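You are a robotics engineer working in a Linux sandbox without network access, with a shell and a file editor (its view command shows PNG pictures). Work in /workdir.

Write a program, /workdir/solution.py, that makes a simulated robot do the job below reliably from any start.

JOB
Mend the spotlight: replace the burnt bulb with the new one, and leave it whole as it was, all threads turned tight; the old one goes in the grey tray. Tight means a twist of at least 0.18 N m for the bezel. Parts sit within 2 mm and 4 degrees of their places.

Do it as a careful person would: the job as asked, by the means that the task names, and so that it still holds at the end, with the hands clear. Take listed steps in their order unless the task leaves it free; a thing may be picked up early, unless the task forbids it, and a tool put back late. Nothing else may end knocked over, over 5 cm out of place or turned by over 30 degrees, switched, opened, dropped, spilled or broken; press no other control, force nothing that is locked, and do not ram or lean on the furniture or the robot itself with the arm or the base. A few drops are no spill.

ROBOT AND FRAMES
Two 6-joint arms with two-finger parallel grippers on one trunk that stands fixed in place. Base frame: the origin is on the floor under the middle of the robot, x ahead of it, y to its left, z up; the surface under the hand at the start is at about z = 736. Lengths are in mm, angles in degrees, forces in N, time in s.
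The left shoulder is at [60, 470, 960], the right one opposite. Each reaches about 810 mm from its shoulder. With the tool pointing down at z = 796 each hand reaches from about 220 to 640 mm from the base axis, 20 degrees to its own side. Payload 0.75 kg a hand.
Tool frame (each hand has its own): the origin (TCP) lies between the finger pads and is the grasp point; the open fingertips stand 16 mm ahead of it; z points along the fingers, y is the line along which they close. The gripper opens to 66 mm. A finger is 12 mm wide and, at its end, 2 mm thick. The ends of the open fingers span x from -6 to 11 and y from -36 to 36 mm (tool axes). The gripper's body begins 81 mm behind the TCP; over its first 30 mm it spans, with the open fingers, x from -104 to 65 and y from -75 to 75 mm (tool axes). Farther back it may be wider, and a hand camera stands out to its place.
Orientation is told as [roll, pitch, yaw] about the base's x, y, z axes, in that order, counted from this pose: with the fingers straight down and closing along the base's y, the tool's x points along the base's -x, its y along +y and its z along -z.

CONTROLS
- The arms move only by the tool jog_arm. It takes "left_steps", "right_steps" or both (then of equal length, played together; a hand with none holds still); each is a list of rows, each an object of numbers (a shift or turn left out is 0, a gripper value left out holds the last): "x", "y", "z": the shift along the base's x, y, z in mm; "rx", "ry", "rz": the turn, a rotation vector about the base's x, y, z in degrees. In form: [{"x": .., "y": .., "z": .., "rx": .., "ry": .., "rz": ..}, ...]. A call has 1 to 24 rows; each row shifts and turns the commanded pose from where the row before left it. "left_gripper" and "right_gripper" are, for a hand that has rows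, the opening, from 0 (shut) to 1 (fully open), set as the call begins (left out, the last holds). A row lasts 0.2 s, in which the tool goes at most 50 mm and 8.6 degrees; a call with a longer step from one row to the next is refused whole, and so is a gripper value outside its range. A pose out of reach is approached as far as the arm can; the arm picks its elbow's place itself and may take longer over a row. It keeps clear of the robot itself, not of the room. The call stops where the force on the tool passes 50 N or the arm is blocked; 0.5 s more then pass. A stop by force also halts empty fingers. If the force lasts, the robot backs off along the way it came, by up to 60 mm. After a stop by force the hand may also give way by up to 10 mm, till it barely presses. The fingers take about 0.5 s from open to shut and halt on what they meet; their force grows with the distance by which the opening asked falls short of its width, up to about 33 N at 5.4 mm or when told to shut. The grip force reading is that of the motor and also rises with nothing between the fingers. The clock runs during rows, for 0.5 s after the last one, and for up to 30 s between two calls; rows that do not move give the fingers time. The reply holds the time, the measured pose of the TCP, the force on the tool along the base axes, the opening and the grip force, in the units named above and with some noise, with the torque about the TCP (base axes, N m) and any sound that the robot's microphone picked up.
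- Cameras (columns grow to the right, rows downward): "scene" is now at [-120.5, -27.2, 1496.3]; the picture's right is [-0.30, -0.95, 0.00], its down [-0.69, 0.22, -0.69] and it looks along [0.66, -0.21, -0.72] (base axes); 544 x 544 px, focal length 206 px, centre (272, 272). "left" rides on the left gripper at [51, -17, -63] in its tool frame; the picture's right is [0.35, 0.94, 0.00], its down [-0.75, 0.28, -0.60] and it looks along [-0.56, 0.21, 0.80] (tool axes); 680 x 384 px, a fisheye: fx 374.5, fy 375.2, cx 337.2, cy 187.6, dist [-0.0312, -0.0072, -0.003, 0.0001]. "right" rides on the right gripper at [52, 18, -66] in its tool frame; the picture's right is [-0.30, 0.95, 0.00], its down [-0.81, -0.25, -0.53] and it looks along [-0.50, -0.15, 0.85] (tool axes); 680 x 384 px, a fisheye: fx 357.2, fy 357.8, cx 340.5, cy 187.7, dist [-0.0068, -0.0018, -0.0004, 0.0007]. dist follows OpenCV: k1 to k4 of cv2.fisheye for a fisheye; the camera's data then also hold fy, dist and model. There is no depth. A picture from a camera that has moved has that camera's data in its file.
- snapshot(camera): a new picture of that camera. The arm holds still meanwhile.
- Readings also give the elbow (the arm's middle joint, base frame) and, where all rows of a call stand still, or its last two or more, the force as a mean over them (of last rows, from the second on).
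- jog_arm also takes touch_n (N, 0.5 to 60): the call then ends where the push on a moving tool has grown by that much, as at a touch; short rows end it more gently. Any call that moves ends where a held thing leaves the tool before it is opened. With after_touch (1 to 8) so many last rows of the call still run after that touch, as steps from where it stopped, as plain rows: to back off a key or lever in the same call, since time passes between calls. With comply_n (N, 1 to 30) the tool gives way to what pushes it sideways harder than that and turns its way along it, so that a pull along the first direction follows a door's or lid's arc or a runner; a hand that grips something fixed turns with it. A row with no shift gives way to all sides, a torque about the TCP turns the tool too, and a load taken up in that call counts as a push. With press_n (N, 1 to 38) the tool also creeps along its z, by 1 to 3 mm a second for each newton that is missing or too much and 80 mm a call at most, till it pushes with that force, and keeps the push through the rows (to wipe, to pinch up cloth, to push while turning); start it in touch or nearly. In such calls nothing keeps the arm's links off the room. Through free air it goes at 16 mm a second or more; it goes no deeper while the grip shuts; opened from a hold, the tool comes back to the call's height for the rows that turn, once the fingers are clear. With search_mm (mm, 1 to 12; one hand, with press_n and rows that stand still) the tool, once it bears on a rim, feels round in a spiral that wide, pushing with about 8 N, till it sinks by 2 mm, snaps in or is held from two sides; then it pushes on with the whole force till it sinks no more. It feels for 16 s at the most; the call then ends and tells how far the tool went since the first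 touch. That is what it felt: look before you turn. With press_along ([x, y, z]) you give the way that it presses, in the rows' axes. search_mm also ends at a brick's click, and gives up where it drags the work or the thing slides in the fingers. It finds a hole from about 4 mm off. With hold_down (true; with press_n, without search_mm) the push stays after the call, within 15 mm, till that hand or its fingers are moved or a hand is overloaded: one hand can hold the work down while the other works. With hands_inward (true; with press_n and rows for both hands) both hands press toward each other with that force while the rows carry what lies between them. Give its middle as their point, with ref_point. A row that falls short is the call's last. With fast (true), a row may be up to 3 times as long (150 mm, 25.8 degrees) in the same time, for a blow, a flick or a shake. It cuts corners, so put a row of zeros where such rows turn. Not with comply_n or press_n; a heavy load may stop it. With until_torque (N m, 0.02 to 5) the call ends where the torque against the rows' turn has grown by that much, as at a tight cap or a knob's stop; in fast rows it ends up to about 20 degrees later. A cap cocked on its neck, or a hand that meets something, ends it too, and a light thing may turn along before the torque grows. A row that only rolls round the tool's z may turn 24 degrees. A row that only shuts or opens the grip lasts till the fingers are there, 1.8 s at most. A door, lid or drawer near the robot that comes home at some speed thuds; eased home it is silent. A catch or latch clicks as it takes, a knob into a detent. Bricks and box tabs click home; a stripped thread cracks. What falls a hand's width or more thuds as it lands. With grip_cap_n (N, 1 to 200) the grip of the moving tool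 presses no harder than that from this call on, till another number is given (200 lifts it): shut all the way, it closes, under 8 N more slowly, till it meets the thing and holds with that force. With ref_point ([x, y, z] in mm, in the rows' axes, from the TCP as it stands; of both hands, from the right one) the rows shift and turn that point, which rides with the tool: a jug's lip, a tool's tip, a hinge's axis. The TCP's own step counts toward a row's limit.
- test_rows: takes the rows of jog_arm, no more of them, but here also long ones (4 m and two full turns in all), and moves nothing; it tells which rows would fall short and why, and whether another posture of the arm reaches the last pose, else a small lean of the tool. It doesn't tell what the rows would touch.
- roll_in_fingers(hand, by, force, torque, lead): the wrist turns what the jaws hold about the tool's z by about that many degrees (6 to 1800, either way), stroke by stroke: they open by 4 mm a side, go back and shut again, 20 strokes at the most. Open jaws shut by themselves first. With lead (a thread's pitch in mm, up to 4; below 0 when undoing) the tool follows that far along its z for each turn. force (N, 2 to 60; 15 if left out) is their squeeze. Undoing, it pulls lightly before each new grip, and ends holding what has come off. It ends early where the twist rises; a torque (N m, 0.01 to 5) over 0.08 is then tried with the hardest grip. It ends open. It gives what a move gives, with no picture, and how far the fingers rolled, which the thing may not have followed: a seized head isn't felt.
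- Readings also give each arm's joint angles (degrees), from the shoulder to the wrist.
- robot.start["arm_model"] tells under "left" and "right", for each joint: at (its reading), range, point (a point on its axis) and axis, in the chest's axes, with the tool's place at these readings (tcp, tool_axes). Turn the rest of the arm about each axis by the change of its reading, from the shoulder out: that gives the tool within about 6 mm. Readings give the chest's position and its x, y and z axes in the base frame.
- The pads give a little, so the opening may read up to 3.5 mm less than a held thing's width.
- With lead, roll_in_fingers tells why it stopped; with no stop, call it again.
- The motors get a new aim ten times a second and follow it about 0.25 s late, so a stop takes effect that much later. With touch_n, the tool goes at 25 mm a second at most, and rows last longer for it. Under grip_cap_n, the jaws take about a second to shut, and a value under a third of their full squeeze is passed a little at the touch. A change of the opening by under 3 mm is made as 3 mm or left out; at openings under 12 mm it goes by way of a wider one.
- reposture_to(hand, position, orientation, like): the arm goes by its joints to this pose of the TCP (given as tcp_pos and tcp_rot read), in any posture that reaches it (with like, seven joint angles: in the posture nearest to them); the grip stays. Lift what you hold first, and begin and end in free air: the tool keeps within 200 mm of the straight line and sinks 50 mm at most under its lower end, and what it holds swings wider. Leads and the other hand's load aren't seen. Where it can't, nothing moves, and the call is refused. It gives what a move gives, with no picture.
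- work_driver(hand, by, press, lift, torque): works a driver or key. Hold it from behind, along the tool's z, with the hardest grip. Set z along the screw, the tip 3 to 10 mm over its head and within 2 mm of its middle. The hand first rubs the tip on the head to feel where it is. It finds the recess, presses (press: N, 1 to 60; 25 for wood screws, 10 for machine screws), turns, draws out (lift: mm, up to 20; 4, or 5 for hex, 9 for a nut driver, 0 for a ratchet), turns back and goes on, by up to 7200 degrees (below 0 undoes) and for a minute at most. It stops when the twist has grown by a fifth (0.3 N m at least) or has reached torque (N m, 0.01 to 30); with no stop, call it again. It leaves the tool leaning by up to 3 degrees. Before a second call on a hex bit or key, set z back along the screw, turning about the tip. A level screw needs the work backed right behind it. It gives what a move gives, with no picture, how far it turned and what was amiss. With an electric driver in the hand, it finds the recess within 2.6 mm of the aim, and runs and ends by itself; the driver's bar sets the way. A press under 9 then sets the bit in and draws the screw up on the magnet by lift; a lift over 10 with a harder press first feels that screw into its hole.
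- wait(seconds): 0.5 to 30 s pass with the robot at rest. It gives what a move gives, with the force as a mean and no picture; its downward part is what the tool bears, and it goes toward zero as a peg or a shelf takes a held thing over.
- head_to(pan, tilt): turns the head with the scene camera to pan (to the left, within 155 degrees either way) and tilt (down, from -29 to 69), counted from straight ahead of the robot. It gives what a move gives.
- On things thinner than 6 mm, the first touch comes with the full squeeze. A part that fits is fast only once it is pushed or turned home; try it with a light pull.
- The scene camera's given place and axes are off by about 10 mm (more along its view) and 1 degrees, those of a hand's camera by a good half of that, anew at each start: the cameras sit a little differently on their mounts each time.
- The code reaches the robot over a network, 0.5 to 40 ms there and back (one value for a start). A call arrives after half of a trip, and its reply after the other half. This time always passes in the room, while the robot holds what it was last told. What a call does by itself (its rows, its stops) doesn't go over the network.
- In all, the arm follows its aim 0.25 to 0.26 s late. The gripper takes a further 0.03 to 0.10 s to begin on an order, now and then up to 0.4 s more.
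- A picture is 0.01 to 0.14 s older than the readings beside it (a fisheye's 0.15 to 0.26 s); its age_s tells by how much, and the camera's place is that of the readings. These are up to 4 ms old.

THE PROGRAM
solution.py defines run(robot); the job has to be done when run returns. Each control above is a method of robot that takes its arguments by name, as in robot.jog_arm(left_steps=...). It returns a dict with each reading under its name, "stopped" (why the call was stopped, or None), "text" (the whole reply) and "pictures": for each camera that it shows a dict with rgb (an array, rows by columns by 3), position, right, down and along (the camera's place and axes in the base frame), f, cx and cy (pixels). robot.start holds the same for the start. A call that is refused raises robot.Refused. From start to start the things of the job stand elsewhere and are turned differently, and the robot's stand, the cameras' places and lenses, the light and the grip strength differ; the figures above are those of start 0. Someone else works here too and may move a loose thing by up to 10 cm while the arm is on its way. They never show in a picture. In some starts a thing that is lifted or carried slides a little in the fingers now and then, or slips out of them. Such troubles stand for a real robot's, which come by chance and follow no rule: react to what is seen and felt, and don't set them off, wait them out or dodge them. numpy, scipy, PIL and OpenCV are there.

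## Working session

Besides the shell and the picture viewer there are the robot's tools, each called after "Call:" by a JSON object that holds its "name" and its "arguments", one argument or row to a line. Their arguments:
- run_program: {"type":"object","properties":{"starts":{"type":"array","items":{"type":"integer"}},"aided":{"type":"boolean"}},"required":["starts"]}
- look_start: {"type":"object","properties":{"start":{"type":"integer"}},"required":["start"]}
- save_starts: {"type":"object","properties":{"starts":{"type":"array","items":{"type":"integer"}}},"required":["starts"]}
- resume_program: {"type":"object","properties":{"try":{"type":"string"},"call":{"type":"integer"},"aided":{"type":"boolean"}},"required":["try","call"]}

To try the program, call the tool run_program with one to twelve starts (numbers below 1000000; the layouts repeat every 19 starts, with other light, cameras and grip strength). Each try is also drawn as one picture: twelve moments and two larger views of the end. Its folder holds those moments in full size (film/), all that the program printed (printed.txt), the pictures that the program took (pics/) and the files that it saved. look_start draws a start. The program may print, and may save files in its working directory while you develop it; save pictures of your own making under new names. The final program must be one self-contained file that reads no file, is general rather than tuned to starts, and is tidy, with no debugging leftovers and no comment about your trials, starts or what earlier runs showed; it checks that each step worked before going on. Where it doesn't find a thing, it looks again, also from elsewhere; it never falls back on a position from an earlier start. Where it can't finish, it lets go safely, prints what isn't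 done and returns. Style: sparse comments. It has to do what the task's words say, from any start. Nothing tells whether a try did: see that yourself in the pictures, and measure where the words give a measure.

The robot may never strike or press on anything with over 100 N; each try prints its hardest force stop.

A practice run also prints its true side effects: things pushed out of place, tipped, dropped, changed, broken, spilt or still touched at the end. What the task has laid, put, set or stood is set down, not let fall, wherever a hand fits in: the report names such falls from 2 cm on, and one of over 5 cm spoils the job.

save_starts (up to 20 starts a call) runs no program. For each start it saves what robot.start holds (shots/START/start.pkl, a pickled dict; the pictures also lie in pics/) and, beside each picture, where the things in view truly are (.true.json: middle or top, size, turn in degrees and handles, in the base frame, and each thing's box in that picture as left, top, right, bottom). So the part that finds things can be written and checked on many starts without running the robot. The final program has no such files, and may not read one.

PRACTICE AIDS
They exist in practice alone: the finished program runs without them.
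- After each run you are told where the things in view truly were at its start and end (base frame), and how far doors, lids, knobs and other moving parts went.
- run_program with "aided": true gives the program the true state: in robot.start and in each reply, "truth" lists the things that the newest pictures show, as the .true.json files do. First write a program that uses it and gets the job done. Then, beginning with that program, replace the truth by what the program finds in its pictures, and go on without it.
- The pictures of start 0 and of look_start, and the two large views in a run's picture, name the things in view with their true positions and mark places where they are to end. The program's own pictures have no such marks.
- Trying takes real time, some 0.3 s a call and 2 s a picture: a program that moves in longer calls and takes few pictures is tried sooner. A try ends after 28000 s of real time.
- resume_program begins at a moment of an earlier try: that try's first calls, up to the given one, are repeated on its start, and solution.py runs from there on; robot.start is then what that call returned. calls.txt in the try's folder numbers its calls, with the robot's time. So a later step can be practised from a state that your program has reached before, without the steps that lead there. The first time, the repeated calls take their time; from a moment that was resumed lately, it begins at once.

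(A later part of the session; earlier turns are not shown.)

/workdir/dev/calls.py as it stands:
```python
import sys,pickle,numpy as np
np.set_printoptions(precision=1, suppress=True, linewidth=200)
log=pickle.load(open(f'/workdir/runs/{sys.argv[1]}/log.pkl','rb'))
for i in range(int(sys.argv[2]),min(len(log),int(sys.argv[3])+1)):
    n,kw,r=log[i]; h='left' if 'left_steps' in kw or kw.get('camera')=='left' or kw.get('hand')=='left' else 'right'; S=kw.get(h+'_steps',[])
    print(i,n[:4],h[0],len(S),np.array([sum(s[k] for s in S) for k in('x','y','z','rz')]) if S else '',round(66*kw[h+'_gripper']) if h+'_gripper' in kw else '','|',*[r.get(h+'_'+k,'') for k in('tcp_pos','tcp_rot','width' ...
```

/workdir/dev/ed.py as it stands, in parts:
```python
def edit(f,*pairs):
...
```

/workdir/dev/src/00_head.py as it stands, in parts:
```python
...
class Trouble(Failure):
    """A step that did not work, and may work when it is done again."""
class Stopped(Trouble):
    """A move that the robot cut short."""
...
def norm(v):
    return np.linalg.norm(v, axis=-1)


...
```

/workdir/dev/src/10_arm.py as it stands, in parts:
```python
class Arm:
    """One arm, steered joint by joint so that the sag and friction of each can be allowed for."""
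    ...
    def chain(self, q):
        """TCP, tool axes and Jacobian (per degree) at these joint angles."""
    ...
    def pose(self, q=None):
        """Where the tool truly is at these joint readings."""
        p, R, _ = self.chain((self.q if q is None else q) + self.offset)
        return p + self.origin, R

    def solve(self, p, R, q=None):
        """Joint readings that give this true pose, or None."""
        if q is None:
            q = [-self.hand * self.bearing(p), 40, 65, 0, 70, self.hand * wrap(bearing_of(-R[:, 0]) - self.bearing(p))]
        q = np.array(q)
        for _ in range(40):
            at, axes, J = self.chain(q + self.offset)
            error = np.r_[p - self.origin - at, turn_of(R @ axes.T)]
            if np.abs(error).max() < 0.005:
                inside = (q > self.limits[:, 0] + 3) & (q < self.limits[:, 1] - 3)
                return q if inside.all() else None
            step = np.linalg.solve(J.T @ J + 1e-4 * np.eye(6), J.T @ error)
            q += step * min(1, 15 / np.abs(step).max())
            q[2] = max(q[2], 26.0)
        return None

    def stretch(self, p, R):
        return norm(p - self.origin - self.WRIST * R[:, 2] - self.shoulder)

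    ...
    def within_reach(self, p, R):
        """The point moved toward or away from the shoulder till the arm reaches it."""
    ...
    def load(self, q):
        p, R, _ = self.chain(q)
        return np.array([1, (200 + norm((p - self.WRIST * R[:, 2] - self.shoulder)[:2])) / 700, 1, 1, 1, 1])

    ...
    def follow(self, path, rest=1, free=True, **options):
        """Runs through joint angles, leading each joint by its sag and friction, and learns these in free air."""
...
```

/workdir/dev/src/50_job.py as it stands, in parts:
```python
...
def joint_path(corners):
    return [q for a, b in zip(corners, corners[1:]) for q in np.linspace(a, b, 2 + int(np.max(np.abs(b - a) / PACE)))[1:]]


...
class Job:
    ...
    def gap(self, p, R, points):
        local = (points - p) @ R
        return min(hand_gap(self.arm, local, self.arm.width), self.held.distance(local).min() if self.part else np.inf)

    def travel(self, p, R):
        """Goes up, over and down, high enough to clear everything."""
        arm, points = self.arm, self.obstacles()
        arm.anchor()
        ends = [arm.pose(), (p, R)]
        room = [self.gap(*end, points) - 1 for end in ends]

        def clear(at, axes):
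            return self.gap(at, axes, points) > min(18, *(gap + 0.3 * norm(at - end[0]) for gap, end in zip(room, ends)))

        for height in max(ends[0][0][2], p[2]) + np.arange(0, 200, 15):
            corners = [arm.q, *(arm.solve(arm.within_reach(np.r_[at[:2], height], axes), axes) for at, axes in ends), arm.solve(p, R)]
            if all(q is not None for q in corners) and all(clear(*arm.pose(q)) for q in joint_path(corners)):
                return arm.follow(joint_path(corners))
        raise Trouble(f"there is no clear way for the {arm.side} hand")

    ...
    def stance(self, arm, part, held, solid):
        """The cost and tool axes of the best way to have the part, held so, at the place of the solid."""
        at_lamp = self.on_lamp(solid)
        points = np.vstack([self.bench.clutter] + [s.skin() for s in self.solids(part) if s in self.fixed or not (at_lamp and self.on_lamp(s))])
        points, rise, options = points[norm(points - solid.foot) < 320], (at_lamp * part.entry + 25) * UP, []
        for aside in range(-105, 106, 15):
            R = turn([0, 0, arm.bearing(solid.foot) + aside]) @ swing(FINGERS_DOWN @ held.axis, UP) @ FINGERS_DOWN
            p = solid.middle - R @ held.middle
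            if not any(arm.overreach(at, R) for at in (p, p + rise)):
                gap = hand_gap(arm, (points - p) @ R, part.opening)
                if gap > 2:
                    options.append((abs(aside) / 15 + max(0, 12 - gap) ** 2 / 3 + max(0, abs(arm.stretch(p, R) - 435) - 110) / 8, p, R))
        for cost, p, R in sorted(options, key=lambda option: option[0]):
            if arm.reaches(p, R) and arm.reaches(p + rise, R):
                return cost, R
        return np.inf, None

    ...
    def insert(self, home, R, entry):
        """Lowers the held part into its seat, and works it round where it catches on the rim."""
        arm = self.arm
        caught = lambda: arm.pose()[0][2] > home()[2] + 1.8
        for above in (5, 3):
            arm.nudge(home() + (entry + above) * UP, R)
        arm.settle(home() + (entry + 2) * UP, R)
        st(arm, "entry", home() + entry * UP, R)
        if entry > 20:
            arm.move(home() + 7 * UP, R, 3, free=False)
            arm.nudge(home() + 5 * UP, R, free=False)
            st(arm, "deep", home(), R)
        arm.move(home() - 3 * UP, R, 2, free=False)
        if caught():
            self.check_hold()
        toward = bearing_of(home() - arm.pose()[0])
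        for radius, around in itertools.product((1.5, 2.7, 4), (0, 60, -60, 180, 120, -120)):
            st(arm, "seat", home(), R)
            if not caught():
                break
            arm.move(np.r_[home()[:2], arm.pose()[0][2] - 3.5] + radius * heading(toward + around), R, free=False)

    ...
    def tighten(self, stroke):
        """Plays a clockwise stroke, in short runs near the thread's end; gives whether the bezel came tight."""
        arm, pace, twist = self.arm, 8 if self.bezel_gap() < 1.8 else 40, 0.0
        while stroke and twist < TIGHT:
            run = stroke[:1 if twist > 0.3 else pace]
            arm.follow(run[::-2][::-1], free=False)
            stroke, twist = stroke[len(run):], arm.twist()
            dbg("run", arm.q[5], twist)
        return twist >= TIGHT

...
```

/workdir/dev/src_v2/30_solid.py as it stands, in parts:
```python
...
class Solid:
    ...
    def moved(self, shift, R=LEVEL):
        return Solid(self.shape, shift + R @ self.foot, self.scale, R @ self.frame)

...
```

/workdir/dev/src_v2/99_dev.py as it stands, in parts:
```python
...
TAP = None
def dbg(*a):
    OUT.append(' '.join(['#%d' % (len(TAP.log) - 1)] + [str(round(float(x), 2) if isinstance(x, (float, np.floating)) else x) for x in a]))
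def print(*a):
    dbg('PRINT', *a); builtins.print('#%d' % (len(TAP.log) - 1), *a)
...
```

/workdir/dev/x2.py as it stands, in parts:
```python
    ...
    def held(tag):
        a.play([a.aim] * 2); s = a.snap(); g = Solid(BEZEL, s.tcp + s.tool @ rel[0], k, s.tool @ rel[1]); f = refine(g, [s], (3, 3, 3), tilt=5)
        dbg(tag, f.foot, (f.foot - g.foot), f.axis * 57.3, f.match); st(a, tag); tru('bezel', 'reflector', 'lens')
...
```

```bash
cd /workdir/dev && cat > slides.py <<'E'
import sys,glob,pickle,numpy as np
from scipy.spatial.transform import Rotation
np.set_printoptions(precision=1, suppress=True, linewidth=200)
for d in sorted(sum([glob.glob(f'/workdir/runs/{a}_*') for a in sys.argv[1:]],[])):
    try: log=pickle.load(open(d+'/log.pkl','rb'))
    except Exception: continue
    last={}
    for i,(n,kw,r) in enumerate(log):
        if 'left_tcp_pos' not in r: continue
        T={t['name']:t for t in r.get('truth') or []}
        for h in('left','right'):
            if r[h+'_grasp_force']<8: last.pop(h,None); continue
            w=r[h+'_width']; p=np.array(r[h+'_tcp_pos']); R=Rotation.from_euler('xyz',r[h+'_tcp_rot'],degrees=True).as_matrix()
            c=[t for m,t in T.items() if m in(('bezel',) if w>47.5 else ('reflector',) if w>30 else ('new bulb','burnt bulb')) and np.linalg.norm(t['centre']-p)<70]
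            if not c: continue
            t=min(c,key=lambda t:np.linalg.norm(t['centre']-p)); loc=(t['centre']-p)@R
            if h in last and last[h][0]==t['name']:
                dv=loc-last[h][1]
                if abs(dv[2])>3.2 or np.linalg.norm(dv[:2])>6 and np.linalg.norm(Rotation.from_matrix(R@last[h][3].T).as_rotvec())<.15: print(d.split('/')[-1],i,t['name'],dv,'moved',p-last[h][2],'tilt',t['tilt'])
            last[h]=(t['name'],loc,p,R)
E
python3 slides.py 019 020 021 022 025 026 027; python3 calls.py 019_start13 418 422 reflector lens | cut -c1-260; python3 calls.py 019_start0 154 158 bezel "lamp body" | cut -c1-300
```

```text
019_start13 184 bezel [-3.9 -0.1 -3.3] moved [ 3.  -0.7  4.1] tilt 0
025_start0 313 burnt bulb [ 4.8 -6.5 -6.3] moved [-39.1 -28.1  47.3] tilt 36
025_start0 317 burnt bulb [-4.4  6.3  5.7] moved [ 39.6  25.8 -46.5] tilt 1
025_start0 321 burnt bulb [ 4.9 -7.5 -6.1] moved [-40.8 -29.2  46.8] tilt 36
025_start0 325 burnt bulb [-4.1  6.5  5.8] moved [ 42.6  31.8 -47.7] tilt 0
025_start0 329 burnt bulb [ 4.4 -7.1 -6. ] moved [-40.5 -28.7  47.9] tilt 35
025_start0 333 burnt bulb [-5.4  6.9  5.5] moved [ 40.   26.1 -48. ] tilt 0
025_start0 337 burnt bulb [ 4.1 -6.7 -6.3] moved [-38.9 -28.5  49. ] tilt 35
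025_start0 482 reflector [-0.4 -0.6 -5.7] moved [  1.2  -1.2 -12.3] tilt 0
025_start13 152 bezel [-3.7 -0.1 -3.5] moved [2.9 0.  4.3] tilt 1
026_start12 100 bezel [0.8 3.4 3.9] moved [ 1.4 -4.  -2.8] tilt 0
026_start12 122 bezel [0.8 3.5 4. ] moved [ 1.8 -4.6 -2.9] tilt 0
026_start12 142 bezel [0.5 3.8 4. ] moved [ 0.8 -3.7 -2.9] tilt 0
026_start12 162 bezel [0.4 3.4 4. ] moved [ 1.7 -4.2 -2.8] tilt 0
026_start12 172 bezel [0.7 4.1 3.7] moved [ 0.9 -3.2 -2.6] tilt 0
026_start12 202 bezel [0.3 2.8 4. ] moved [ 1.  -4.3 -3.8] tilt 0
026_start12 212 bezel [-0.1  2.6  3.6] moved [ 1.3 -4.  -3.3] tilt 0
026_start12 222 bezel [-0.2  3.2  3.8] moved [ 1.4 -4.1 -3.5] tilt 0
026_start3 391 new bulb [-10.4   7.3  -4.7] moved [  62.1 -180.4   69.1] tilt 4
026_start6 140 bezel [-6.9 -4.1  3.3] moved [0.7 0.6 0.5] tilt 0
026_start6 167 bezel [-7.5 -3.8  3.3] moved [ 1.   1.1 -0.2] tilt 1
026_start6 194 bezel [-7.9 -5.   3.2] moved [-1.1 -1.2 -0.1] tilt 0
026_start8 93 bezel [-6.3 -7.7  3.7] moved [-1.   0.2 -0.9] tilt 1
026_start8 114 bezel [-5.8 -7.6  3.5] moved [-0.1  1.8 -0.8] tilt 1
026_start8 124 bezel [-5.7 -6.6  3.9] moved [-0.3  1.  -1.2] tilt 1
026_start8 134 bezel [-6.4 -7.8  3.9] moved [-1.1  0.5 -1.1] tilt 0
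026_start8 144 bezel [-6.5 -7.2  4.1] moved [ 0.4  0.9 -1.3] tilt 0
026_start8 164 bezel [-6.2 -7.   3.9] moved [ 0.6  2.  -1.1] tilt 0
026_start8 174 bezel [-5.7 -7.6  3.7] moved [-0.5  1.  -1. ] tilt 1
026_start8 184 bezel [-5.  -7.   3.3] moved [-1.   0.5 -1.8] tilt 0
026_start8 194 bezel [-6.1 -7.9  3.6] moved [-0.8  1.  -1.9] tilt 0
027_start201 406 new bulb [-1.   0.2  3.3] moved [-61.6 -78.8  19.8] tilt 2
027_start202 93 bezel [-0.2  3.7  3.5] moved [ 1.  -2.  -2.3] tilt 1
027_start202 116 bezel [0.3 3.6 4.3] moved [-1.3 -1.2 -3.2] tilt 1
027_start202 128 bezel [1.  4.1 4.2] moved [ 0.8 -4.1 -3.2] tilt 0
027_start202 160 bezel [0.7 2.6 4.1] moved [ 2.3 -4.4 -3. ] tilt 0
027_start202 170 bezel [0.6 3.2 3.4] moved [ 0.8 -4.9 -3.3] tilt 0
027_start202 180 bezel [0.7 3.  3.8] moved [ 0.5 -2.9 -2.8] tilt 0
027_start202 200 bezel [0.1 4.5 3.4] moved [ 0.3 -3.3 -4.2] tilt 0
027_start202 211 bezel [0.4 2.9 3.7] moved [ 1.5 -3.5 -3.6] tilt 0
027_start202 231 bezel [0.3 3.3 3.7] moved [ 1.8 -4.3 -3.5] tilt 0
418 jog_ r 1 [0. 0. 0. 0.]  | [355.6, 62.9, 772.7] [2.0, -15.8, 59.0] 40.0 [-0.6, -0.5, -0.4] 0.05  [('reflector', [355.0, 63.0, 747.0], 0), ('lens', [355.0, 63.0, 764.0], 0)]
419 snap r 0   |       [('reflector', [355.0, 63.0, 747.0], 0), ('lens', [355.0, 63.0, 764.0], 0)]
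420 jog_ r 7 [ 2.1  2.1 35.7  0.3]  | [354.6, 63.3, 792.1] [2.3, -15.8, 59.3] 40.0 [1.2, 0.4, -9.1] -0.02  [('reflector', [354.0, 63.0, 766.0], 0), ('lens', [354.0, 63.0, 783.0], 0)]
421 jog_ r 14 [ 122.1 -116.7   56.   -16.2]  | [362.1, 60.7, 856.2] [2.2, -16.7, 58.7] 0.0 [6.8, 8.8, 2.4] 0.05 stopped in row 5 (right hand): the held thing left the tool; the commanded pose is now the measured one [('reflector', [355.0, 63.0, 747.0], 0), ('l
154 jog_ l 1 [ 3.3 -1.4 14.1  0.4]  | [479.6, 91.2, 849.2] [-0.3, -1.6, -126.5] 66.0 [-11.2, 9.3, -5.2] 0.01  [('bezel', [480.0, 91.0, 818.0], 0), ('lamp body', [480.0, 91.0, 766.0], 0)]
155 jog_ l 3 [0. 0. 0. 0.] 0 | [479.8, 91.1, 849.5] [-0.2, -1.6, -126.5] 57.1 [14.7, -13.2, 0.5] 0.03  [('bezel', [480.0, 91.0, 818.0], 0), ('lamp body', [480.0, 91.0, 766.0], 0)]
156 jog_ l 24 [ 0.1  1.3 -7.4 92. ]  | [481.6, 89.1, 853.2] [-2.0, -0.1, -34.7] 57.1 [3.6, -2.9, 3.3] -0.04  [('bezel', [482.0, 88.0, 822.0], 0), ('lamp body', [480.0, 91.0, 766.0], 0)]
157 jog_ l 20 [ 0.4 -0.4 16.4 75.9]  | [474.9, 85.2, 858.4] [-1.2, 2.2, 29.6] 0.0 [-11.1, 9.4, -1.3] 0.06 stopped in row 17 (left hand): the held thing left the tool; the commanded pose is now the measured one [('bezel', [500.0, 96.0, 823.0], 20), ('lamp body', [483.0, 92.0, 774.0], 20)]
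```

```bash
cd /workdir/dev && python3 - <<'E'
from ed import edit
edit('10_arm.py','q[2] = max(q[2], 26.0)','q[2] = max(q[2], 22.0)')
edit('50_job.py',
('        def clear(at, axes):','        raise Trouble(f"there is no clear way'),
'''        def clear(at, axes, margin):
            return self.gap(at, axes, points) > min(margin, *(gap + 0.3 * norm(at - end[0]) for gap, end in zip(room, ends)))

        for margin, height in itertools.product((18, 10, 3), max(ends[0][0][2], p[2]) + np.arange(0, 200, 15)):
            corners = [arm.q, *(arm.solve(arm.within_reach(np.r_[at[:2], height], axes), axes) for at, axes in ends), arm.solve(p, R)]
            if all(q is not None for q in corners) and all(clear(*arm.pose(q), margin) for q in joint_path(corners)):
                dbg("tight travel", margin) if margin < 18 else None
                return arm.follow(joint_path(corners))
''',
'max(0, abs(arm.stretch(p, R) - 435) - 110) / 8, p, R))','max(0, abs(arm.stretch(p, R) - 435) - 105) ** 2 / 200, p, R))',
'home()[2] + 1.8','home()[2] + (2 if entry > 20 else 3.2)',
'run = stroke[:1 if twist > 0.3 else pace]','run = stroke[:1 if twist > 0.3 else 3 if twist > 0.14 else pace]')
E
cat > x_slip.py <<'E'


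import random
SLIP = dict(carry=random.SystemRandom().choice([0, 1, 2, 3, 4, 5]), far=random.SystemRandom().choice([15, 25, 35, 50, 80, 130]), count=-1, gone=0.0, last=None)
_play = Arm.play
def _slipping(self, aims, width=None, **options):
    job = TAP.job
    if job and job.part and SLIP['carry'] is not None:
        if job.source is not SLIP['last']:
            SLIP.update(last=job.source, count=SLIP['count'] + 1, gone=-12.0)
        if SLIP['count'] == SLIP['carry']:
            at = self.chain(self.aim)[0]
            for i, aim in enumerate(aims):
                p = self.chain(aim)[0]; SLIP['gone'] += norm(p - at); at = p
                if SLIP['gone'] > SLIP['far']:
                    SLIP['carry'] = None
                    _play(self, aims[:i + 1])
                    print('EMULATED slip', job.part.name, SLIP['count'], SLIP['far'], job.held.moved(*self.pose()).foot - job.source.foot)
                    _play(self, (aims[i + 1:] + [aims[-1]] * 3)[:3], self.width + 8)
                    _play(self, [self.aim] * 3, 0)
                    raise Stopped('the held thing left the tool')
    _play(self, aims, width, **options)
Arm.play = _slipping
E
./mk.sh x_slip.py
```

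```text
(no output)
```

Call:
{"name": "run_program", "arguments": {
  "starts": [208,209,210,211,212,213,214,215,216,217,218,219],
  "aided": true
}}

```text
start 208: the program ran to its end; ended at 633 s after 370 calls; force stops 0; side effects: none; picture: runs/028_start208/film.png
truly, at the start (base frame, mm): new bulb middle [457.0, -260.0, 752.0], turned -61.0 degrees; reflector middle [460.0, -152.0, 815.0], turned -100.0 degrees; lens middle [460.0, -152.0, 835.0], turned -100.0 degrees; bezel middle [460.0, -152.0, 813.0], turned -100.0 degrees; grey tray top [379.0, -29.0, 743.0], turned 168.0 degrees; scrap tray middle [379.0, -29.0, 751.0], turned 168.0 degrees; black plug middle [380.0, 132.0, 746.0], turned -100.0 degrees; red plug middle [419.0, 120.0, 746.0], turned -100.0 degrees; white plug middle [460.0, 125.0, 746.0], turned -100.0 degrees; lamp body middle [460.0, -152.0, 769.0], turned -100.0 degrees; yellow plug middle [501.0, 126.0, 746.0], turned -100.0 degrees; blue plug middle [538.0, 107.0, 746.0], turned -100.0 degrees; terminal block middle [383.0, -382.0, 757.0], turned -127.0 degrees; terminal block middle [345.0, -447.0, 757.0], turned -43.0 degrees; terminal block middle [237.0, -434.0, 757.0], turned -102.0 degrees; terminal block middle [342.0, -503.0, 757.0], turned -111.0 degrees
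truly, at the end (base frame, mm): new bulb middle [460.0, -261.0, 752.0], turned -61.0 degrees; reflector middle [321.0, -452.0, 760.0], turned -17.0 degrees; lens middle [411.0, -285.0, 748.0], turned 72.0 degrees; bezel middle [349.0, -142.0, 772.0], turned 146.0 degrees; burnt bulb middle [461.0, -151.0, 795.0], turned -101.0 degrees; grey tray top [379.0, -29.0, 743.0], turned 168.0 degrees; terminal block middle [237.0, -434.0, 757.0], turned -102.0 degrees; terminal block middle [383.0, -382.0, 757.0], turned -127.0 degrees; terminal block middle [353.0, -450.0, 757.0], turned -24.0 degrees; terminal block middle [267.0, -502.0, 757.0], turned -109.0 degrees; terminal block middle [207.0, -473.0, 757.0], turned -105.0 degrees; terminal block middle [342.0, -503.0, 757.0], turned -111.0 degrees; terminal block middle [430.0, -500.0, 757.0], turned -134.0 degrees; terminal block middle [219.0, -571.0, 757.0], turned -65.0 degrees; terminal block middle [450.0, -576.0, 757.0], turned -125.0 degrees; terminal block middle [343.0, -639.0, 757.0], turned -86.0 degrees
#249 EMULATED slip reflector 1 50 [-12.4 -23.7  26.1]
#251 Trying again: the held thing left the tool
#366 Giving up: the reflector was not found. Not done: opening the lamp, putting the burnt bulb in the tray, fitting the new bulb, closing the lamp tight, checking the tray.
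cpu 56 real 630 []

start 209: the program ran to its end; ended at 801 s after 491 calls; force stops 0; side effects: none; picture: runs/028_start209/film.png
truly, at the start (base frame, mm): new bulb middle [372.0, 52.0, 750.0], turned -159.0 degrees; reflector middle [479.0, 91.0, 813.0], turned -76.0 degrees; lens middle [479.0, 91.0, 834.0], turned -76.0 degrees; bezel middle [479.0, 91.0, 811.0], turned -76.0 degrees; grey tray top [508.0, -63.0, 740.0], turned -92.0 degrees; terminal block middle [415.0, -238.0, 754.0], turned -76.0 degrees; scrap tray middle [508.0, -63.0, 748.0], turned -92.0 degrees; lamp body middle [479.0, 91.0, 766.0], turned -76.0 degrees; terminal block middle [440.0, -277.0, 754.0], turned -58.0 degrees; terminal block middle [539.0, -192.0, 754.0], turned -98.0 degrees; terminal block middle [510.0, -254.0, 754.0], turned -75.0 degrees; black plug middle [292.0, 319.0, 743.0], turned -76.0 degrees; red plug middle [332.0, 324.0, 743.0], turned -76.0 degrees; white plug middle [368.0, 345.0, 743.0], turned -76.0 degrees; terminal block middle [411.0, -342.0, 754.0], turned -54.0 degrees; terminal block middle [506.0, -301.0, 754.0], turned -73.0 degrees
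truly, at the end (base frame, mm): new bulb middle [325.0, 107.0, 749.0], turned -139.0 degrees; reflector middle [356.0, 172.0, 753.0], turned -79.0 degrees; lens middle [355.0, 172.0, 773.0], turned -79.0 degrees; bezel middle [437.0, 240.0, 770.0], turned 174.0 degrees; burnt bulb middle [508.0, -63.0, 753.0], turned -132.0 degrees; grey tray top [508.0, -63.0, 740.0], turned -92.0 degrees; black plug middle [292.0, 319.0, 743.0], turned -76.0 degrees; red plug middle [332.0, 324.0, 743.0], turned -76.0 degrees; white plug middle [368.0, 345.0, 743.0], turned -76.0 degrees; terminal block middle [411.0, -342.0, 754.0], turned -54.0 degrees; terminal block middle [410.0, -424.0, 754.0], turned -38.0 degrees; yellow plug middle [406.0, 361.0, 743.0], turned -76.0 degrees; blue plug middle [447.0, 359.0, 743.0], turned -76.0 degrees; terminal block middle [440.0, -277.0, 754.0], turned -58.0 degrees; terminal block middle [415.0, -238.0, 754.0], turned -76.0 degrees; terminal block middle [506.0, -301.0, 754.0], turned -73.0 degrees
#368 EMULATED slip new bulb 3 50 [-2.   3.3 40.7]
#370 Trying again: the held thing left the tool
#487 Giving up: the new bulb was not found. Not done: fitting the new bulb, closing the lamp tight, checking the tray.
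cpu 48 real 726 []

start 210: the program ran to its end; ended at 1181 s after 726 calls; force stops 0; side effects: none; picture: runs/028_start210/film.png
truly, at the start (base frame, mm): new bulb middle [561.0, -29.0, 750.0], turned -48.0 degrees; reflector middle [476.0, 52.0, 806.0], turned -82.0 degrees; lens middle [476.0, 52.0, 824.0], turned -82.0 degrees; bezel middle [476.0, 52.0, 804.0], turned -82.0 degrees; grey tray top [399.0, -17.0, 742.0], turned -72.0 degrees; scrap tray middle [399.0, -17.0, 750.0], turned -72.0 degrees; terminal block middle [350.0, -263.0, 755.0], turned -98.0 degrees; terminal block middle [430.0, -245.0, 755.0], turned -130.0 degrees; lamp body middle [476.0, 52.0, 765.0], turned -82.0 degrees; terminal block middle [385.0, -314.0, 755.0], turned -82.0 degrees; terminal block middle [482.0, -295.0, 755.0], turned -63.0 degrees; terminal block middle [391.0, -361.0, 755.0], turned -82.0 degrees; black plug middle [314.0, 299.0, 745.0], turned -82.0 degrees; red plug middle [354.0, 299.0, 745.0], turned -82.0 degrees; terminal block middle [426.0, -395.0, 755.0], turned -79.0 degrees; terminal block middle [499.0, -374.0, 755.0], turned -54.0 degrees
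truly, at the end (base frame, mm): reflector middle [476.0, 52.0, 806.0], turned -83.0 degrees; lens middle [476.0, 52.0, 824.0], turned -86.0 degrees; bezel middle [476.0, 52.0, 804.0], turned -130.0 degrees; burnt bulb middle [400.0, -17.0, 754.0], turned -90.0 degrees; grey tray top [400.0, -18.0, 742.0], turned -72.0 degrees; terminal block middle [366.0, -442.0, 755.0], turned -46.0 degrees; terminal block middle [391.0, -361.0, 755.0], turned -82.0 degrees; black plug middle [314.0, 299.0, 745.0], turned -82.0 degrees; terminal block middle [385.0, -314.0, 755.0], turned -82.0 degrees; red plug middle [354.0, 299.0, 745.0], turned -82.0 degrees; white plug middle [392.0, 316.0, 745.0], turned -82.0 degrees; terminal block middle [426.0, -395.0, 755.0], turned -79.0 degrees; terminal block middle [350.0, -263.0, 755.0], turned -98.0 degrees; yellow plug middle [431.0, 329.0, 745.0], turned -82.0 degrees; blue plug middle [472.0, 322.0, 745.0], turned -82.0 degrees; terminal block middle [430.0, -245.0, 755.0], turned -130.0 degrees
#286 EMULATED slip reflector 1 130 [-16.   95.9  27.4]
#288 Trying again: the held thing left the tool
#722 The spotlight is mended.
cpu 56 real 1072 ['#714 END bezel level [0.6 0.1 0. ]']

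start 211: the program ran to its end; ended at 1024 s after 646 calls; force stops 0; side effects: none; picture: runs/028_start211/film.png
truly, at the start (base frame, mm): new bulb middle [372.0, 290.0, 749.0], turned -130.0 degrees; reflector middle [482.0, 199.0, 813.0], turned -75.0 degrees; lens middle [482.0, 199.0, 832.0], turned -75.0 degrees; bezel middle [482.0, 199.0, 811.0], turned 108.0 degrees; grey tray top [436.0, 34.0, 740.0], turned -99.0 degrees; terminal block middle [409.0, -111.0, 753.0], turned -50.0 degrees; scrap tray middle [436.0, 34.0, 748.0], turned -99.0 degrees; terminal block middle [478.0, -116.0, 753.0], turned -117.0 degrees; terminal block middle [435.0, -176.0, 753.0], turned -75.0 degrees; terminal block middle [424.0, -225.0, 753.0], turned -69.0 degrees; terminal block middle [538.0, -146.0, 753.0], turned -55.0 degrees; lamp body middle [482.0, 199.0, 766.0], turned -75.0 degrees; terminal block middle [515.0, -224.0, 753.0], turned -67.0 degrees; terminal block middle [427.0, -279.0, 753.0], turned -129.0 degrees; red plug middle [332.0, 430.0, 743.0], turned -75.0 degrees; black plug middle [292.0, 425.0, 743.0], turned -75.0 degrees
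truly, at the end (base frame, mm): reflector middle [483.0, 199.0, 813.0], turned -76.0 degrees; lens middle [483.0, 199.0, 832.0], turned -76.0 degrees; bezel middle [483.0, 199.0, 810.0], turned 13.0 degrees; burnt bulb middle [437.0, 32.0, 753.0], turned -91.0 degrees; grey tray top [436.0, 34.0, 740.0], turned -99.0 degrees; black plug middle [292.0, 425.0, 743.0], turned -75.0 degrees; red plug middle [332.0, 430.0, 743.0], turned -75.0 degrees; white plug middle [368.0, 452.0, 743.0], turned -75.0 degrees; yellow plug middle [405.0, 468.0, 743.0], turned -75.0 degrees; terminal block middle [427.0, -279.0, 753.0], turned -129.0 degrees; blue plug middle [446.0, 467.0, 743.0], turned -75.0 degrees; terminal block middle [424.0, -225.0, 753.0], turned -69.0 degrees; lamp body middle [483.0, 199.0, 766.0], turned -75.0 degrees; terminal block middle [435.0, -176.0, 753.0], turned -75.0 degrees; terminal base middle [534.0, -459.0, 786.0], turned -75.0 degrees; terminal block middle [515.0, -224.0, 753.0], turned -67.0 degrees
#329 EMULATED slip new bulb 3 15 [ 0.7  1.7 18.3]
#331 Trying again: the held thing left the tool
#642 The spotlight is mended.
cpu 47 real 936 ['#634 END bezel level [ 0.8 -0.2  0.1]']

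start 212: the program ran to its end; ended at 898 s after 556 calls; force stops 0; side effects: none; picture: runs/028_start212/film.png
truly, at the start (base frame, mm): new bulb middle [410.0, 137.0, 758.0], turned 175.0 degrees; reflector middle [472.0, -68.0, 818.0], turned -83.0 degrees; lens middle [472.0, -68.0, 836.0], turned -83.0 degrees; bezel middle [472.0, -68.0, 815.0], turned -83.0 degrees; grey tray top [432.0, -193.0, 749.0], turned -94.0 degrees; red plug middle [355.0, 180.0, 753.0], turned -83.0 degrees; black plug middle [314.0, 181.0, 753.0], turned -83.0 degrees; white plug middle [393.0, 197.0, 753.0], turned -83.0 degrees; yellow plug middle [432.0, 209.0, 753.0], turned -83.0 degrees; blue plug middle [473.0, 202.0, 753.0], turned -83.0 degrees; scrap tray middle [432.0, -193.0, 757.0], turned -94.0 degrees; lamp body middle [472.0, -68.0, 773.0], turned -83.0 degrees; terminal block middle [465.0, -335.0, 762.0], turned -117.0 degrees; terminal block middle [403.0, -403.0, 762.0], turned -59.0 degrees; lamp leaflet middle [657.0, -26.0, 873.0], turned -82.0 degrees; terminal block middle [348.0, -433.0, 762.0], turned -110.0 degrees
truly, at the end (base frame, mm): new bulb middle [427.0, 159.0, 757.0], turned 146.0 degrees; reflector middle [361.0, -61.0, 761.0], turned -75.0 degrees; lens middle [361.0, -62.0, 780.0], turned -76.0 degrees; bezel middle [363.0, 33.0, 777.0], turned 154.0 degrees; burnt bulb middle [432.0, -191.0, 762.0], turned -91.0 degrees; grey tray top [432.0, -193.0, 749.0], turned -94.0 degrees; terminal block middle [348.0, -433.0, 762.0], turned -110.0 degrees; terminal block middle [403.0, -403.0, 762.0], turned -59.0 degrees; terminal block middle [380.0, -480.0, 762.0], turned -83.0 degrees; terminal block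 middle [465.0, -335.0, 762.0], turned -117.0 degrees; terminal block middle [473.0, -416.0, 762.0], turned -65.0 degrees; terminal block middle [359.0, -567.0, 762.0], turned -55.0 degrees; terminal block middle [478.0, -472.0, 762.0], turned -88.0 degrees; black plug middle [314.0, 181.0, 753.0], turned -83.0 degrees; white plug middle [393.0, 197.0, 753.0], turned -83.0 degrees; red plug middle [355.0, 180.0, 753.0], turned -83.0 degrees
#429 EMULATED slip new bulb 3 50 [ 2.  -0.1 48. ]
#431 Trying again: the held thing left the tool
#552 Giving up: the new bulb was not found. Not done: fitting the new bulb, closing the lamp tight, checking the tray.
cpu 72 real 805 []

start 213: the program ran to its end; ended at 1030 s after 666 calls; force stops 0; side effects: none; picture: runs/028_start213/film.png
truly, at the start (base frame, mm): new bulb middle [318.0, -128.0, 757.0], turned -94.0 degrees; reflector middle [460.0, -106.0, 816.0], turned -101.0 degrees; lens middle [460.0, -106.0, 834.0], turned -101.0 degrees; bezel middle [460.0, -106.0, 815.0], turned 127.0 degrees; grey tray top [339.0, -221.0, 748.0], turned -107.0 degrees; black plug middle [385.0, 180.0, 752.0], turned -101.0 degrees; red plug middle [424.0, 167.0, 752.0], turned -101.0 degrees; white plug middle [465.0, 171.0, 752.0], turned -101.0 degrees; lamp body middle [460.0, -106.0, 772.0], turned -101.0 degrees; scrap tray middle [339.0, -221.0, 757.0], turned -107.0 degrees; yellow plug middle [506.0, 171.0, 752.0], turned -101.0 degrees; blue plug middle [543.0, 151.0, 752.0], turned -101.0 degrees; terminal block middle [282.0, -375.0, 764.0], turned -102.0 degrees; terminal block middle [315.0, -430.0, 764.0], turned -73.0 degrees; terminal block middle [232.0, -401.0, 764.0], turned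 -138.0 degrees; terminal block middle [388.0, -442.0, 764.0], turned -88.0 degrees
truly, at the end (base frame, mm): new bulb middle [460.0, -106.0, 796.0], turned -63.0 degrees; reflector middle [459.0, -106.0, 816.0], turned -105.0 degrees; lens middle [458.0, -107.0, 834.0], turned -103.0 degrees; bezel middle [460.0, -106.0, 814.0], turned 22.0 degrees; burnt bulb middle [340.0, -221.0, 761.0], turned -117.0 degrees; grey tray top [340.0, -220.0, 748.0], turned -107.0 degrees; terminal block middle [282.0, -375.0, 764.0], turned -102.0 degrees; terminal block middle [315.0, -430.0, 764.0], turned -73.0 degrees; terminal block middle [232.0, -401.0, 764.0], turned -138.0 degrees; terminal block middle [388.0, -442.0, 764.0], turned -88.0 degrees; terminal block middle [212.0, -467.0, 764.0], turned -70.0 degrees; terminal block middle [300.0, -508.0, 764.0], turned -79.0 degrees; scrap tray middle [340.0, -220.0, 757.0], turned -107.0 degrees; terminal block middle [430.0, -487.0, 764.0], turned -104.0 degrees; terminal block middle [220.0, -538.0, 764.0], turned -116.0 degrees; terminal block middle [328.0, -553.0, 764.0], turned -100.0 degrees
#234 EMULATED slip reflector 1 50 [-1.6 -2.8 37.4]
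#236 Trying again: the held thing left the tool
#663 The spotlight is mended.
cpu 48 real 987 ['#654 END bezel level [-0.5 -0.9 -0.3]']

start 214: the program ran to its end; ended at 1189 s after 737 calls; force stops 0; side effects: none; picture: runs/028_start214/film.png
truly, at the start (base frame, mm): new bulb middle [443.0, -165.0, 747.0], turned 81.0 degrees; bezel middle [478.0, -82.0, 801.0], turned -98.0 degrees; grey tray top [363.0, -167.0, 740.0], turned -94.0 degrees; scrap tray middle [363.0, -167.0, 748.0], turned -94.0 degrees; black plug middle [391.0, 199.0, 743.0], turned -98.0 degrees; terminal block middle [307.0, -356.0, 754.0], turned -110.0 degrees; red plug middle [430.0, 189.0, 743.0], turned -98.0 degrees; terminal block middle [393.0, -362.0, 754.0], turned -86.0 degrees; white plug middle [471.0, 195.0, 743.0], turned -98.0 degrees; terminal block middle [251.0, -382.0, 754.0], turned -91.0 degrees; lamp body middle [478.0, -82.0, 762.0], turned -98.0 degrees; terminal block middle [383.0, -427.0, 754.0], turned -95.0 degrees; yellow plug middle [512.0, 196.0, 743.0], turned -98.0 degrees; terminal block middle [266.0, -437.0, 754.0], turned -72.0 degrees; blue plug middle [550.0, 178.0, 743.0], turned -98.0 degrees; terminal block middle [360.0, -467.0, 754.0], turned -98.0 degrees
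truly, at the end (base frame, mm): new bulb middle [478.0, -82.0, 785.0], turned 27.0 degrees; reflector middle [478.0, -82.0, 803.0], turned -99.0 degrees; lens middle [478.0, -82.0, 820.0], turned -98.0 degrees; bezel middle [478.0, -82.0, 801.0], turned -73.0 degrees; burnt bulb middle [364.0, -164.0, 751.0], turned -97.0 degrees; grey tray top [363.0, -166.0, 740.0], turned -94.0 degrees; terminal block middle [307.0, -356.0, 754.0], turned -110.0 degrees; terminal block middle [251.0, -382.0, 754.0], turned -91.0 degrees; terminal block middle [266.0, -437.0, 754.0], turned -72.0 degrees; terminal block middle [383.0, -427.0, 754.0], turned -95.0 degrees; terminal block middle [393.0, -362.0, 754.0], turned -86.0 degrees; terminal block middle [360.0, -467.0, 754.0], turned -98.0 degrees; terminal block middle [225.0, -486.0, 754.0], turned -111.0 degrees; terminal block middle [358.0, -528.0, 754.0], turned -110.0 degrees; terminal block middle [440.0, -475.0, 754.0], turned -147.0 degrees; terminal block middle [484.0, -465.0, 754.0], turned -142.0 degrees
#443 EMULATED slip reflector 4 25 [-2.4  0.2 16.7]
#445 Trying again: the held thing left the tool
#734 The spotlight is mended.
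cpu 48 real 1100 ['#725 END bezel level [ 0.5  0.2 -0.3]']

start 215: the program ran to its end; ended at 574 s after 342 calls; force stops 0; side effects: sl bezel on the floor; picture: runs/028_start215/film.png
truly, at the start (base frame, mm): new bulb middle [394.0, 145.0, 754.0], turned -43.0 degrees; reflector middle [447.0, 14.0, 816.0], turned -79.0 degrees; lens middle [447.0, 14.0, 835.0], turned -79.0 degrees; bezel middle [447.0, 14.0, 815.0], turned 150.0 degrees; grey tray top [415.0, -114.0, 745.0], turned -92.0 degrees; black plug middle [273.0, 252.0, 749.0], turned -79.0 degrees; scrap tray middle [415.0, -114.0, 754.0], turned -92.0 degrees; red plug middle [313.0, 254.0, 749.0], turned -79.0 degrees; white plug middle [350.0, 274.0, 749.0], turned -79.0 degrees; lamp body middle [447.0, 14.0, 770.0], turned -79.0 degrees; terminal block middle [366.0, -311.0, 759.0], turned -79.0 degrees; yellow plug middle [388.0, 288.0, 749.0], turned -79.0 degrees; terminal block middle [360.0, -355.0, 759.0], turned -73.0 degrees; blue plug middle [429.0, 284.0, 749.0], turned -79.0 degrees; terminal block middle [504.0, -289.0, 759.0], turned -48.0 degrees; terminal block middle [384.0, -403.0, 759.0], turned -79.0 degrees
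truly, at the end (base frame, mm): new bulb middle [394.0, 145.0, 754.0], turned -43.0 degrees; reflector middle [512.0, 65.0, 758.0], turned 83.0 degrees; lens middle [536.0, -15.0, 750.0], turned -125.0 degrees; burnt bulb middle [448.0, 14.0, 796.0], turned -79.0 degrees; grey tray top [415.0, -114.0, 745.0], turned -92.0 degrees; terminal block middle [360.0, -355.0, 759.0], turned -73.0 degrees; terminal block middle [384.0, -403.0, 759.0], turned -79.0 degrees; terminal block middle [366.0, -311.0, 759.0], turned -79.0 degrees; terminal block middle [391.0, -469.0, 759.0], turned -76.0 degrees; white plug middle [350.0, 274.0, 749.0], turned -79.0 degrees; red plug middle [313.0, 254.0, 749.0], turned -79.0 degrees; black plug middle [273.0, 252.0, 749.0], turned -79.0 degrees; terminal block middle [444.0, -390.0, 759.0], turned -88.0 degrees; yellow plug middle [388.0, 288.0, 749.0], turned -79.0 degrees; blue plug middle [429.0, 284.0, 749.0], turned -79.0 degrees; terminal block middle [459.0, -459.0, 759.0], turned -37.0 degrees
#219 EMULATED slip bezel 0 80 [-5.9  3.5 72.2]
#221 Trying again: the held thing left the tool
#339 Giving up: the bezel was not found. Not done: opening the lamp, putting the burnt bulb in the tray, fitting the new bulb, closing the lamp tight, checking the tray.
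cpu 53 real 571 []

start 216: the program ran to its end; ended at 643 s after 375 calls; force stops 0; side effects: sl body tipped; sl body was pushed out of place; picture: runs/028_start216/film.png
truly, at the start (base frame, mm): new bulb middle [381.0, 63.0, 752.0], turned 32.0 degrees; reflector middle [487.0, 110.0, 814.0], turned -77.0 degrees; lens middle [487.0, 110.0, 834.0], turned -77.0 degrees; bezel middle [487.0, 110.0, 812.0], turned -77.0 degrees; grey tray top [476.0, -32.0, 744.0], turned -85.0 degrees; terminal block middle [404.0, -186.0, 757.0], turned -121.0 degrees; terminal block middle [486.0, -163.0, 757.0], turned -97.0 degrees; terminal block middle [443.0, -260.0, 757.0], turned -59.0 degrees; scrap tray middle [476.0, -32.0, 752.0], turned -85.0 degrees; terminal block middle [522.0, -241.0, 757.0], turned -102.0 degrees; terminal block middle [459.0, -311.0, 757.0], turned -25.0 degrees; terminal block middle [585.0, -219.0, 757.0], turned -116.0 degrees; terminal block middle [534.0, -293.0, 757.0], turned -74.0 degrees; terminal block middle [391.0, -374.0, 757.0], turned -41.0 degrees; lamp body middle [487.0, 110.0, 768.0], turned -77.0 degrees; terminal block middle [574.0, -367.0, 757.0], turned -123.0 degrees
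truly, at the end (base frame, mm): new bulb middle [381.0, 63.0, 752.0], turned 32.0 degrees; bezel middle [527.0, 297.0, 767.0], turned 78.0 degrees; grey tray top [476.0, -32.0, 744.0], turned -85.0 degrees; terminal block middle [391.0, -374.0, 757.0], turned -41.0 degrees; black plug middle [304.0, 341.0, 747.0], turned -77.0 degrees; red plug middle [344.0, 345.0, 747.0], turned -77.0 degrees; white plug middle [381.0, 366.0, 747.0], turned -77.0 degrees; yellow plug middle [418.0, 382.0, 747.0], turned -77.0 degrees; terminal block middle [459.0, -311.0, 757.0], turned -25.0 degrees; lamp body middle [477.0, 307.0, 767.0], turned -102.0 degrees; blue plug middle [460.0, 379.0, 747.0], turned -77.0 degrees; terminal block middle [443.0, -260.0, 757.0], turned -59.0 degrees; terminal block middle [404.0, -186.0, 757.0], turned -121.0 degrees; terminal block middle [534.0, -293.0, 757.0], turned -74.0 degrees; terminal block middle [522.0, -241.0, 757.0], turned -102.0 degrees; terminal block middle [574.0, -367.0, 757.0], turned -123.0 degrees
#219 EMULATED slip bezel 0 15 [-0.7  0.7 13.6]
#221 Trying again: the held thing left the tool
#254 Trying again: the left arm stopped: stopped in row 19 (left hand): the held thing left the tool; the commanded pose is now the measured one
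#371 Giving up: the bezel was not found. Not done: opening the lamp, putting the burnt bulb in the tray, fitting the new bulb, closing the lamp tight, checking the tray.
cpu 53 real 639 []

start 217: the program ran to its end; ended at 1197 s after 756 calls; force stops 0; side effects: none; picture: runs/028_start217/film.png
truly, at the start (base frame, mm): new bulb middle [539.0, 157.0, 750.0], turned -142.0 degrees; reflector middle [471.0, 45.0, 809.0], turned -91.0 degrees; lens middle [471.0, 45.0, 828.0], turned -91.0 degrees; bezel middle [471.0, 45.0, 809.0], turned -66.0 degrees; grey tray top [381.0, -10.0, 742.0], turned -92.0 degrees; terminal block middle [355.0, -220.0, 755.0], turned -120.0 degrees; scrap tray middle [381.0, -10.0, 751.0], turned -92.0 degrees; lamp body middle [471.0, 45.0, 765.0], turned -91.0 degrees; terminal block middle [339.0, -312.0, 755.0], turned -103.0 degrees; terminal block middle [464.0, -232.0, 755.0], turned -133.0 degrees; terminal block middle [269.0, -340.0, 755.0], turned -100.0 degrees; terminal block middle [458.0, -285.0, 755.0], turned -76.0 degrees; black plug middle [351.0, 313.0, 745.0], turned -91.0 degrees; red plug middle [391.0, 307.0, 745.0], turned -91.0 degrees; terminal block middle [456.0, -331.0, 755.0], turned -94.0 degrees; white plug middle [431.0, 319.0, 745.0], turned -91.0 degrees
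truly, at the end (base frame, mm): bezel middle [472.0, 44.0, 807.0], turned -52.0 degrees; burnt bulb middle [383.0, -12.0, 754.0], turned -70.0 degrees; grey tray top [381.0, -10.0, 742.0], turned -92.0 degrees; terminal block middle [269.0, -340.0, 755.0], turned -100.0 degrees; terminal block middle [338.0, -409.0, 755.0], turned -61.0 degrees; terminal block middle [339.0, -312.0, 755.0], turned -103.0 degrees; black plug middle [351.0, 313.0, 745.0], turned -91.0 degrees; terminal block middle [414.0, -373.0, 755.0], turned -79.0 degrees; terminal block middle [410.0, -415.0, 755.0], turned -81.0 degrees; red plug middle [391.0, 307.0, 745.0], turned -91.0 degrees; terminal block middle [456.0, -331.0, 755.0], turned -94.0 degrees; terminal block middle [355.0, -220.0, 755.0], turned -120.0 degrees; white plug middle [431.0, 319.0, 745.0], turned -91.0 degrees; terminal block middle [458.0, -285.0, 755.0], turned -76.0 degrees; yellow plug middle [471.0, 325.0, 745.0], turned -91.0 degrees; terminal block middle [496.0, -441.0, 755.0], turned -133.0 degrees
#341 EMULATED slip burnt bulb 2 35 [-1.1  1.4 25.1]
#343 Trying again: the held thing left the tool
#752 The spotlight is mended.
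cpu 52 real 1074 ['#744 END bezel level [-0.5 -0.9  0.2]']

start 218: the program ran to its end; ended at 601 s after 384 calls; force stops 0; side effects: sl body was pushed out of place; picture: runs/028_start218/film.png
truly, at the start (base frame, mm): new bulb middle [568.0, 10.0, 754.0], turned -129.0 degrees; reflector middle [470.0, -120.0, 810.0], turned -99.0 degrees; bezel middle [470.0, -120.0, 808.0], turned -99.0 degrees; grey tray top [351.0, -234.0, 747.0], turned -97.0 degrees; scrap tray middle [351.0, -234.0, 756.0], turned -97.0 degrees; lamp body middle [470.0, -120.0, 769.0], turned -99.0 degrees; terminal block middle [376.0, -386.0, 760.0], turned -47.0 degrees; black plug middle [386.0, 163.0, 750.0], turned -99.0 degrees; terminal block middle [307.0, -393.0, 760.0], turned -51.0 degrees; red plug middle [425.0, 151.0, 750.0], turned -99.0 degrees; white plug middle [466.0, 157.0, 750.0], turned -99.0 degrees; terminal block middle [324.0, -449.0, 760.0], turned -101.0 degrees; terminal block middle [234.0, -432.0, 760.0], turned -131.0 degrees; yellow plug middle [507.0, 158.0, 750.0], turned -99.0 degrees; terminal block middle [342.0, -499.0, 760.0], turned -99.0 degrees; blue plug middle [545.0, 139.0, 750.0], turned -99.0 degrees
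truly, at the end (base frame, mm): new bulb middle [568.0, 10.0, 754.0], turned -129.0 degrees; reflector middle [479.0, -266.0, 803.0], turned -112.0 degrees; lens middle [479.0, -266.0, 820.0], turned -112.0 degrees; bezel middle [478.0, -265.0, 805.0], turned 150.0 degrees; grey tray top [351.0, -234.0, 747.0], turned -97.0 degrees; terminal block middle [307.0, -393.0, 760.0], turned -51.0 degrees; terminal block middle [324.0, -449.0, 760.0], turned -101.0 degrees; terminal block middle [376.0, -386.0, 760.0], turned -47.0 degrees; terminal block middle [234.0, -432.0, 760.0], turned -131.0 degrees; terminal block middle [342.0, -499.0, 760.0], turned -99.0 degrees; terminal block middle [213.0, -485.0, 760.0], turned -130.0 degrees; terminal block middle [296.0, -544.0, 760.0], turned -91.0 degrees; scrap tray middle [351.0, -234.0, 756.0], turned -97.0 degrees; terminal block middle [228.0, -554.0, 760.0], turned -95.0 degrees; terminal block middle [452.0, -511.0, 760.0], turned -49.0 degrees; lamp body middle [478.0, -265.0, 761.0], turned -112.0 degrees
#203 EMULATED slip bezel 0 25 [-2.4 -1.4 23.6]
#205 Trying again: the held thing left the tool
#252 Trying again: the bezel did not come to rest over its place
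#380 Giving up: the bezel was not found. Not done: opening the lamp, putting the burnt bulb in the tray, fitting the new bulb, closing the lamp tight, checking the tray.
cpu 51 real 626 []

start 219: the program ran to its end; ended at 1301 s after 813 calls; force stops 0; side effects: none; picture: runs/028_start219/film.png
truly, at the start (base frame, mm): new bulb middle [447.0, 103.0, 751.0], turned -137.0 degrees; reflector middle [517.0, 84.0, 806.0], turned -89.0 degrees; lens middle [517.0, 84.0, 824.0], turned -89.0 degrees; bezel middle [517.0, 84.0, 804.0], turned -89.0 degrees; grey tray top [418.0, -22.0, 744.0], turned -108.0 degrees; scrap tray middle [418.0, -22.0, 752.0], turned -108.0 degrees; terminal block middle [418.0, -187.0, 758.0], turned -75.0 degrees; black plug middle [385.0, 348.0, 747.0], turned -89.0 degrees; red plug middle [425.0, 343.0, 747.0], turned -89.0 degrees; terminal block middle [358.0, -255.0, 758.0], turned -101.0 degrees; terminal block middle [486.0, -210.0, 758.0], turned -85.0 degrees; white plug middle [465.0, 356.0, 747.0], turned -89.0 degrees; lamp body middle [517.0, 84.0, 766.0], turned -89.0 degrees; yellow plug middle [505.0, 364.0, 747.0], turned -89.0 degrees; blue plug middle [545.0, 353.0, 747.0], turned -89.0 degrees; terminal block middle [502.0, -263.0, 758.0], turned -61.0 degrees
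truly, at the end (base frame, mm): reflector middle [517.0, 85.0, 806.0], turned -90.0 degrees; lens middle [517.0, 85.0, 824.0], turned -90.0 degrees; bezel middle [517.0, 84.0, 804.0], turned 128.0 degrees; burnt bulb middle [429.0, -91.0, 755.0], turned -100.0 degrees; grey tray top [418.0, -43.0, 744.0], turned -116.0 degrees; terminal block middle [385.0, -404.0, 758.0], turned -76.0 degrees; terminal block middle [390.0, -344.0, 758.0], turned -71.0 degrees; black plug middle [385.0, 348.0, 747.0], turned -89.0 degrees; terminal block middle [358.0, -255.0, 758.0], turned -101.0 degrees; red plug middle [425.0, 343.0, 747.0], turned -89.0 degrees; terminal block middle [448.0, -304.0, 758.0], turned -95.0 degrees; white plug middle [465.0, 356.0, 747.0], turned -89.0 degrees; terminal block middle [510.0, -396.0, 758.0], turned -115.0 degrees; terminal base middle [414.0, -568.0, 790.0], turned -89.0 degrees; terminal block middle [418.0, -187.0, 758.0], turned -75.0 degrees; yellow plug middle [505.0, 364.0, 747.0], turned -89.0 degrees
#352 EMULATED slip burnt bulb 2 130 [-71.4 -81.7  25.6]
#354 Trying again: the held thing left the tool
#385 Trying again: the burnt bulb is not where it was
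#404 Trying again: the burnt bulb is not where it was
#809 The spotlight is mended.
cpu 57 real 1159 ['#801 END bezel level [-0.2  0.4 -0.4]']
```

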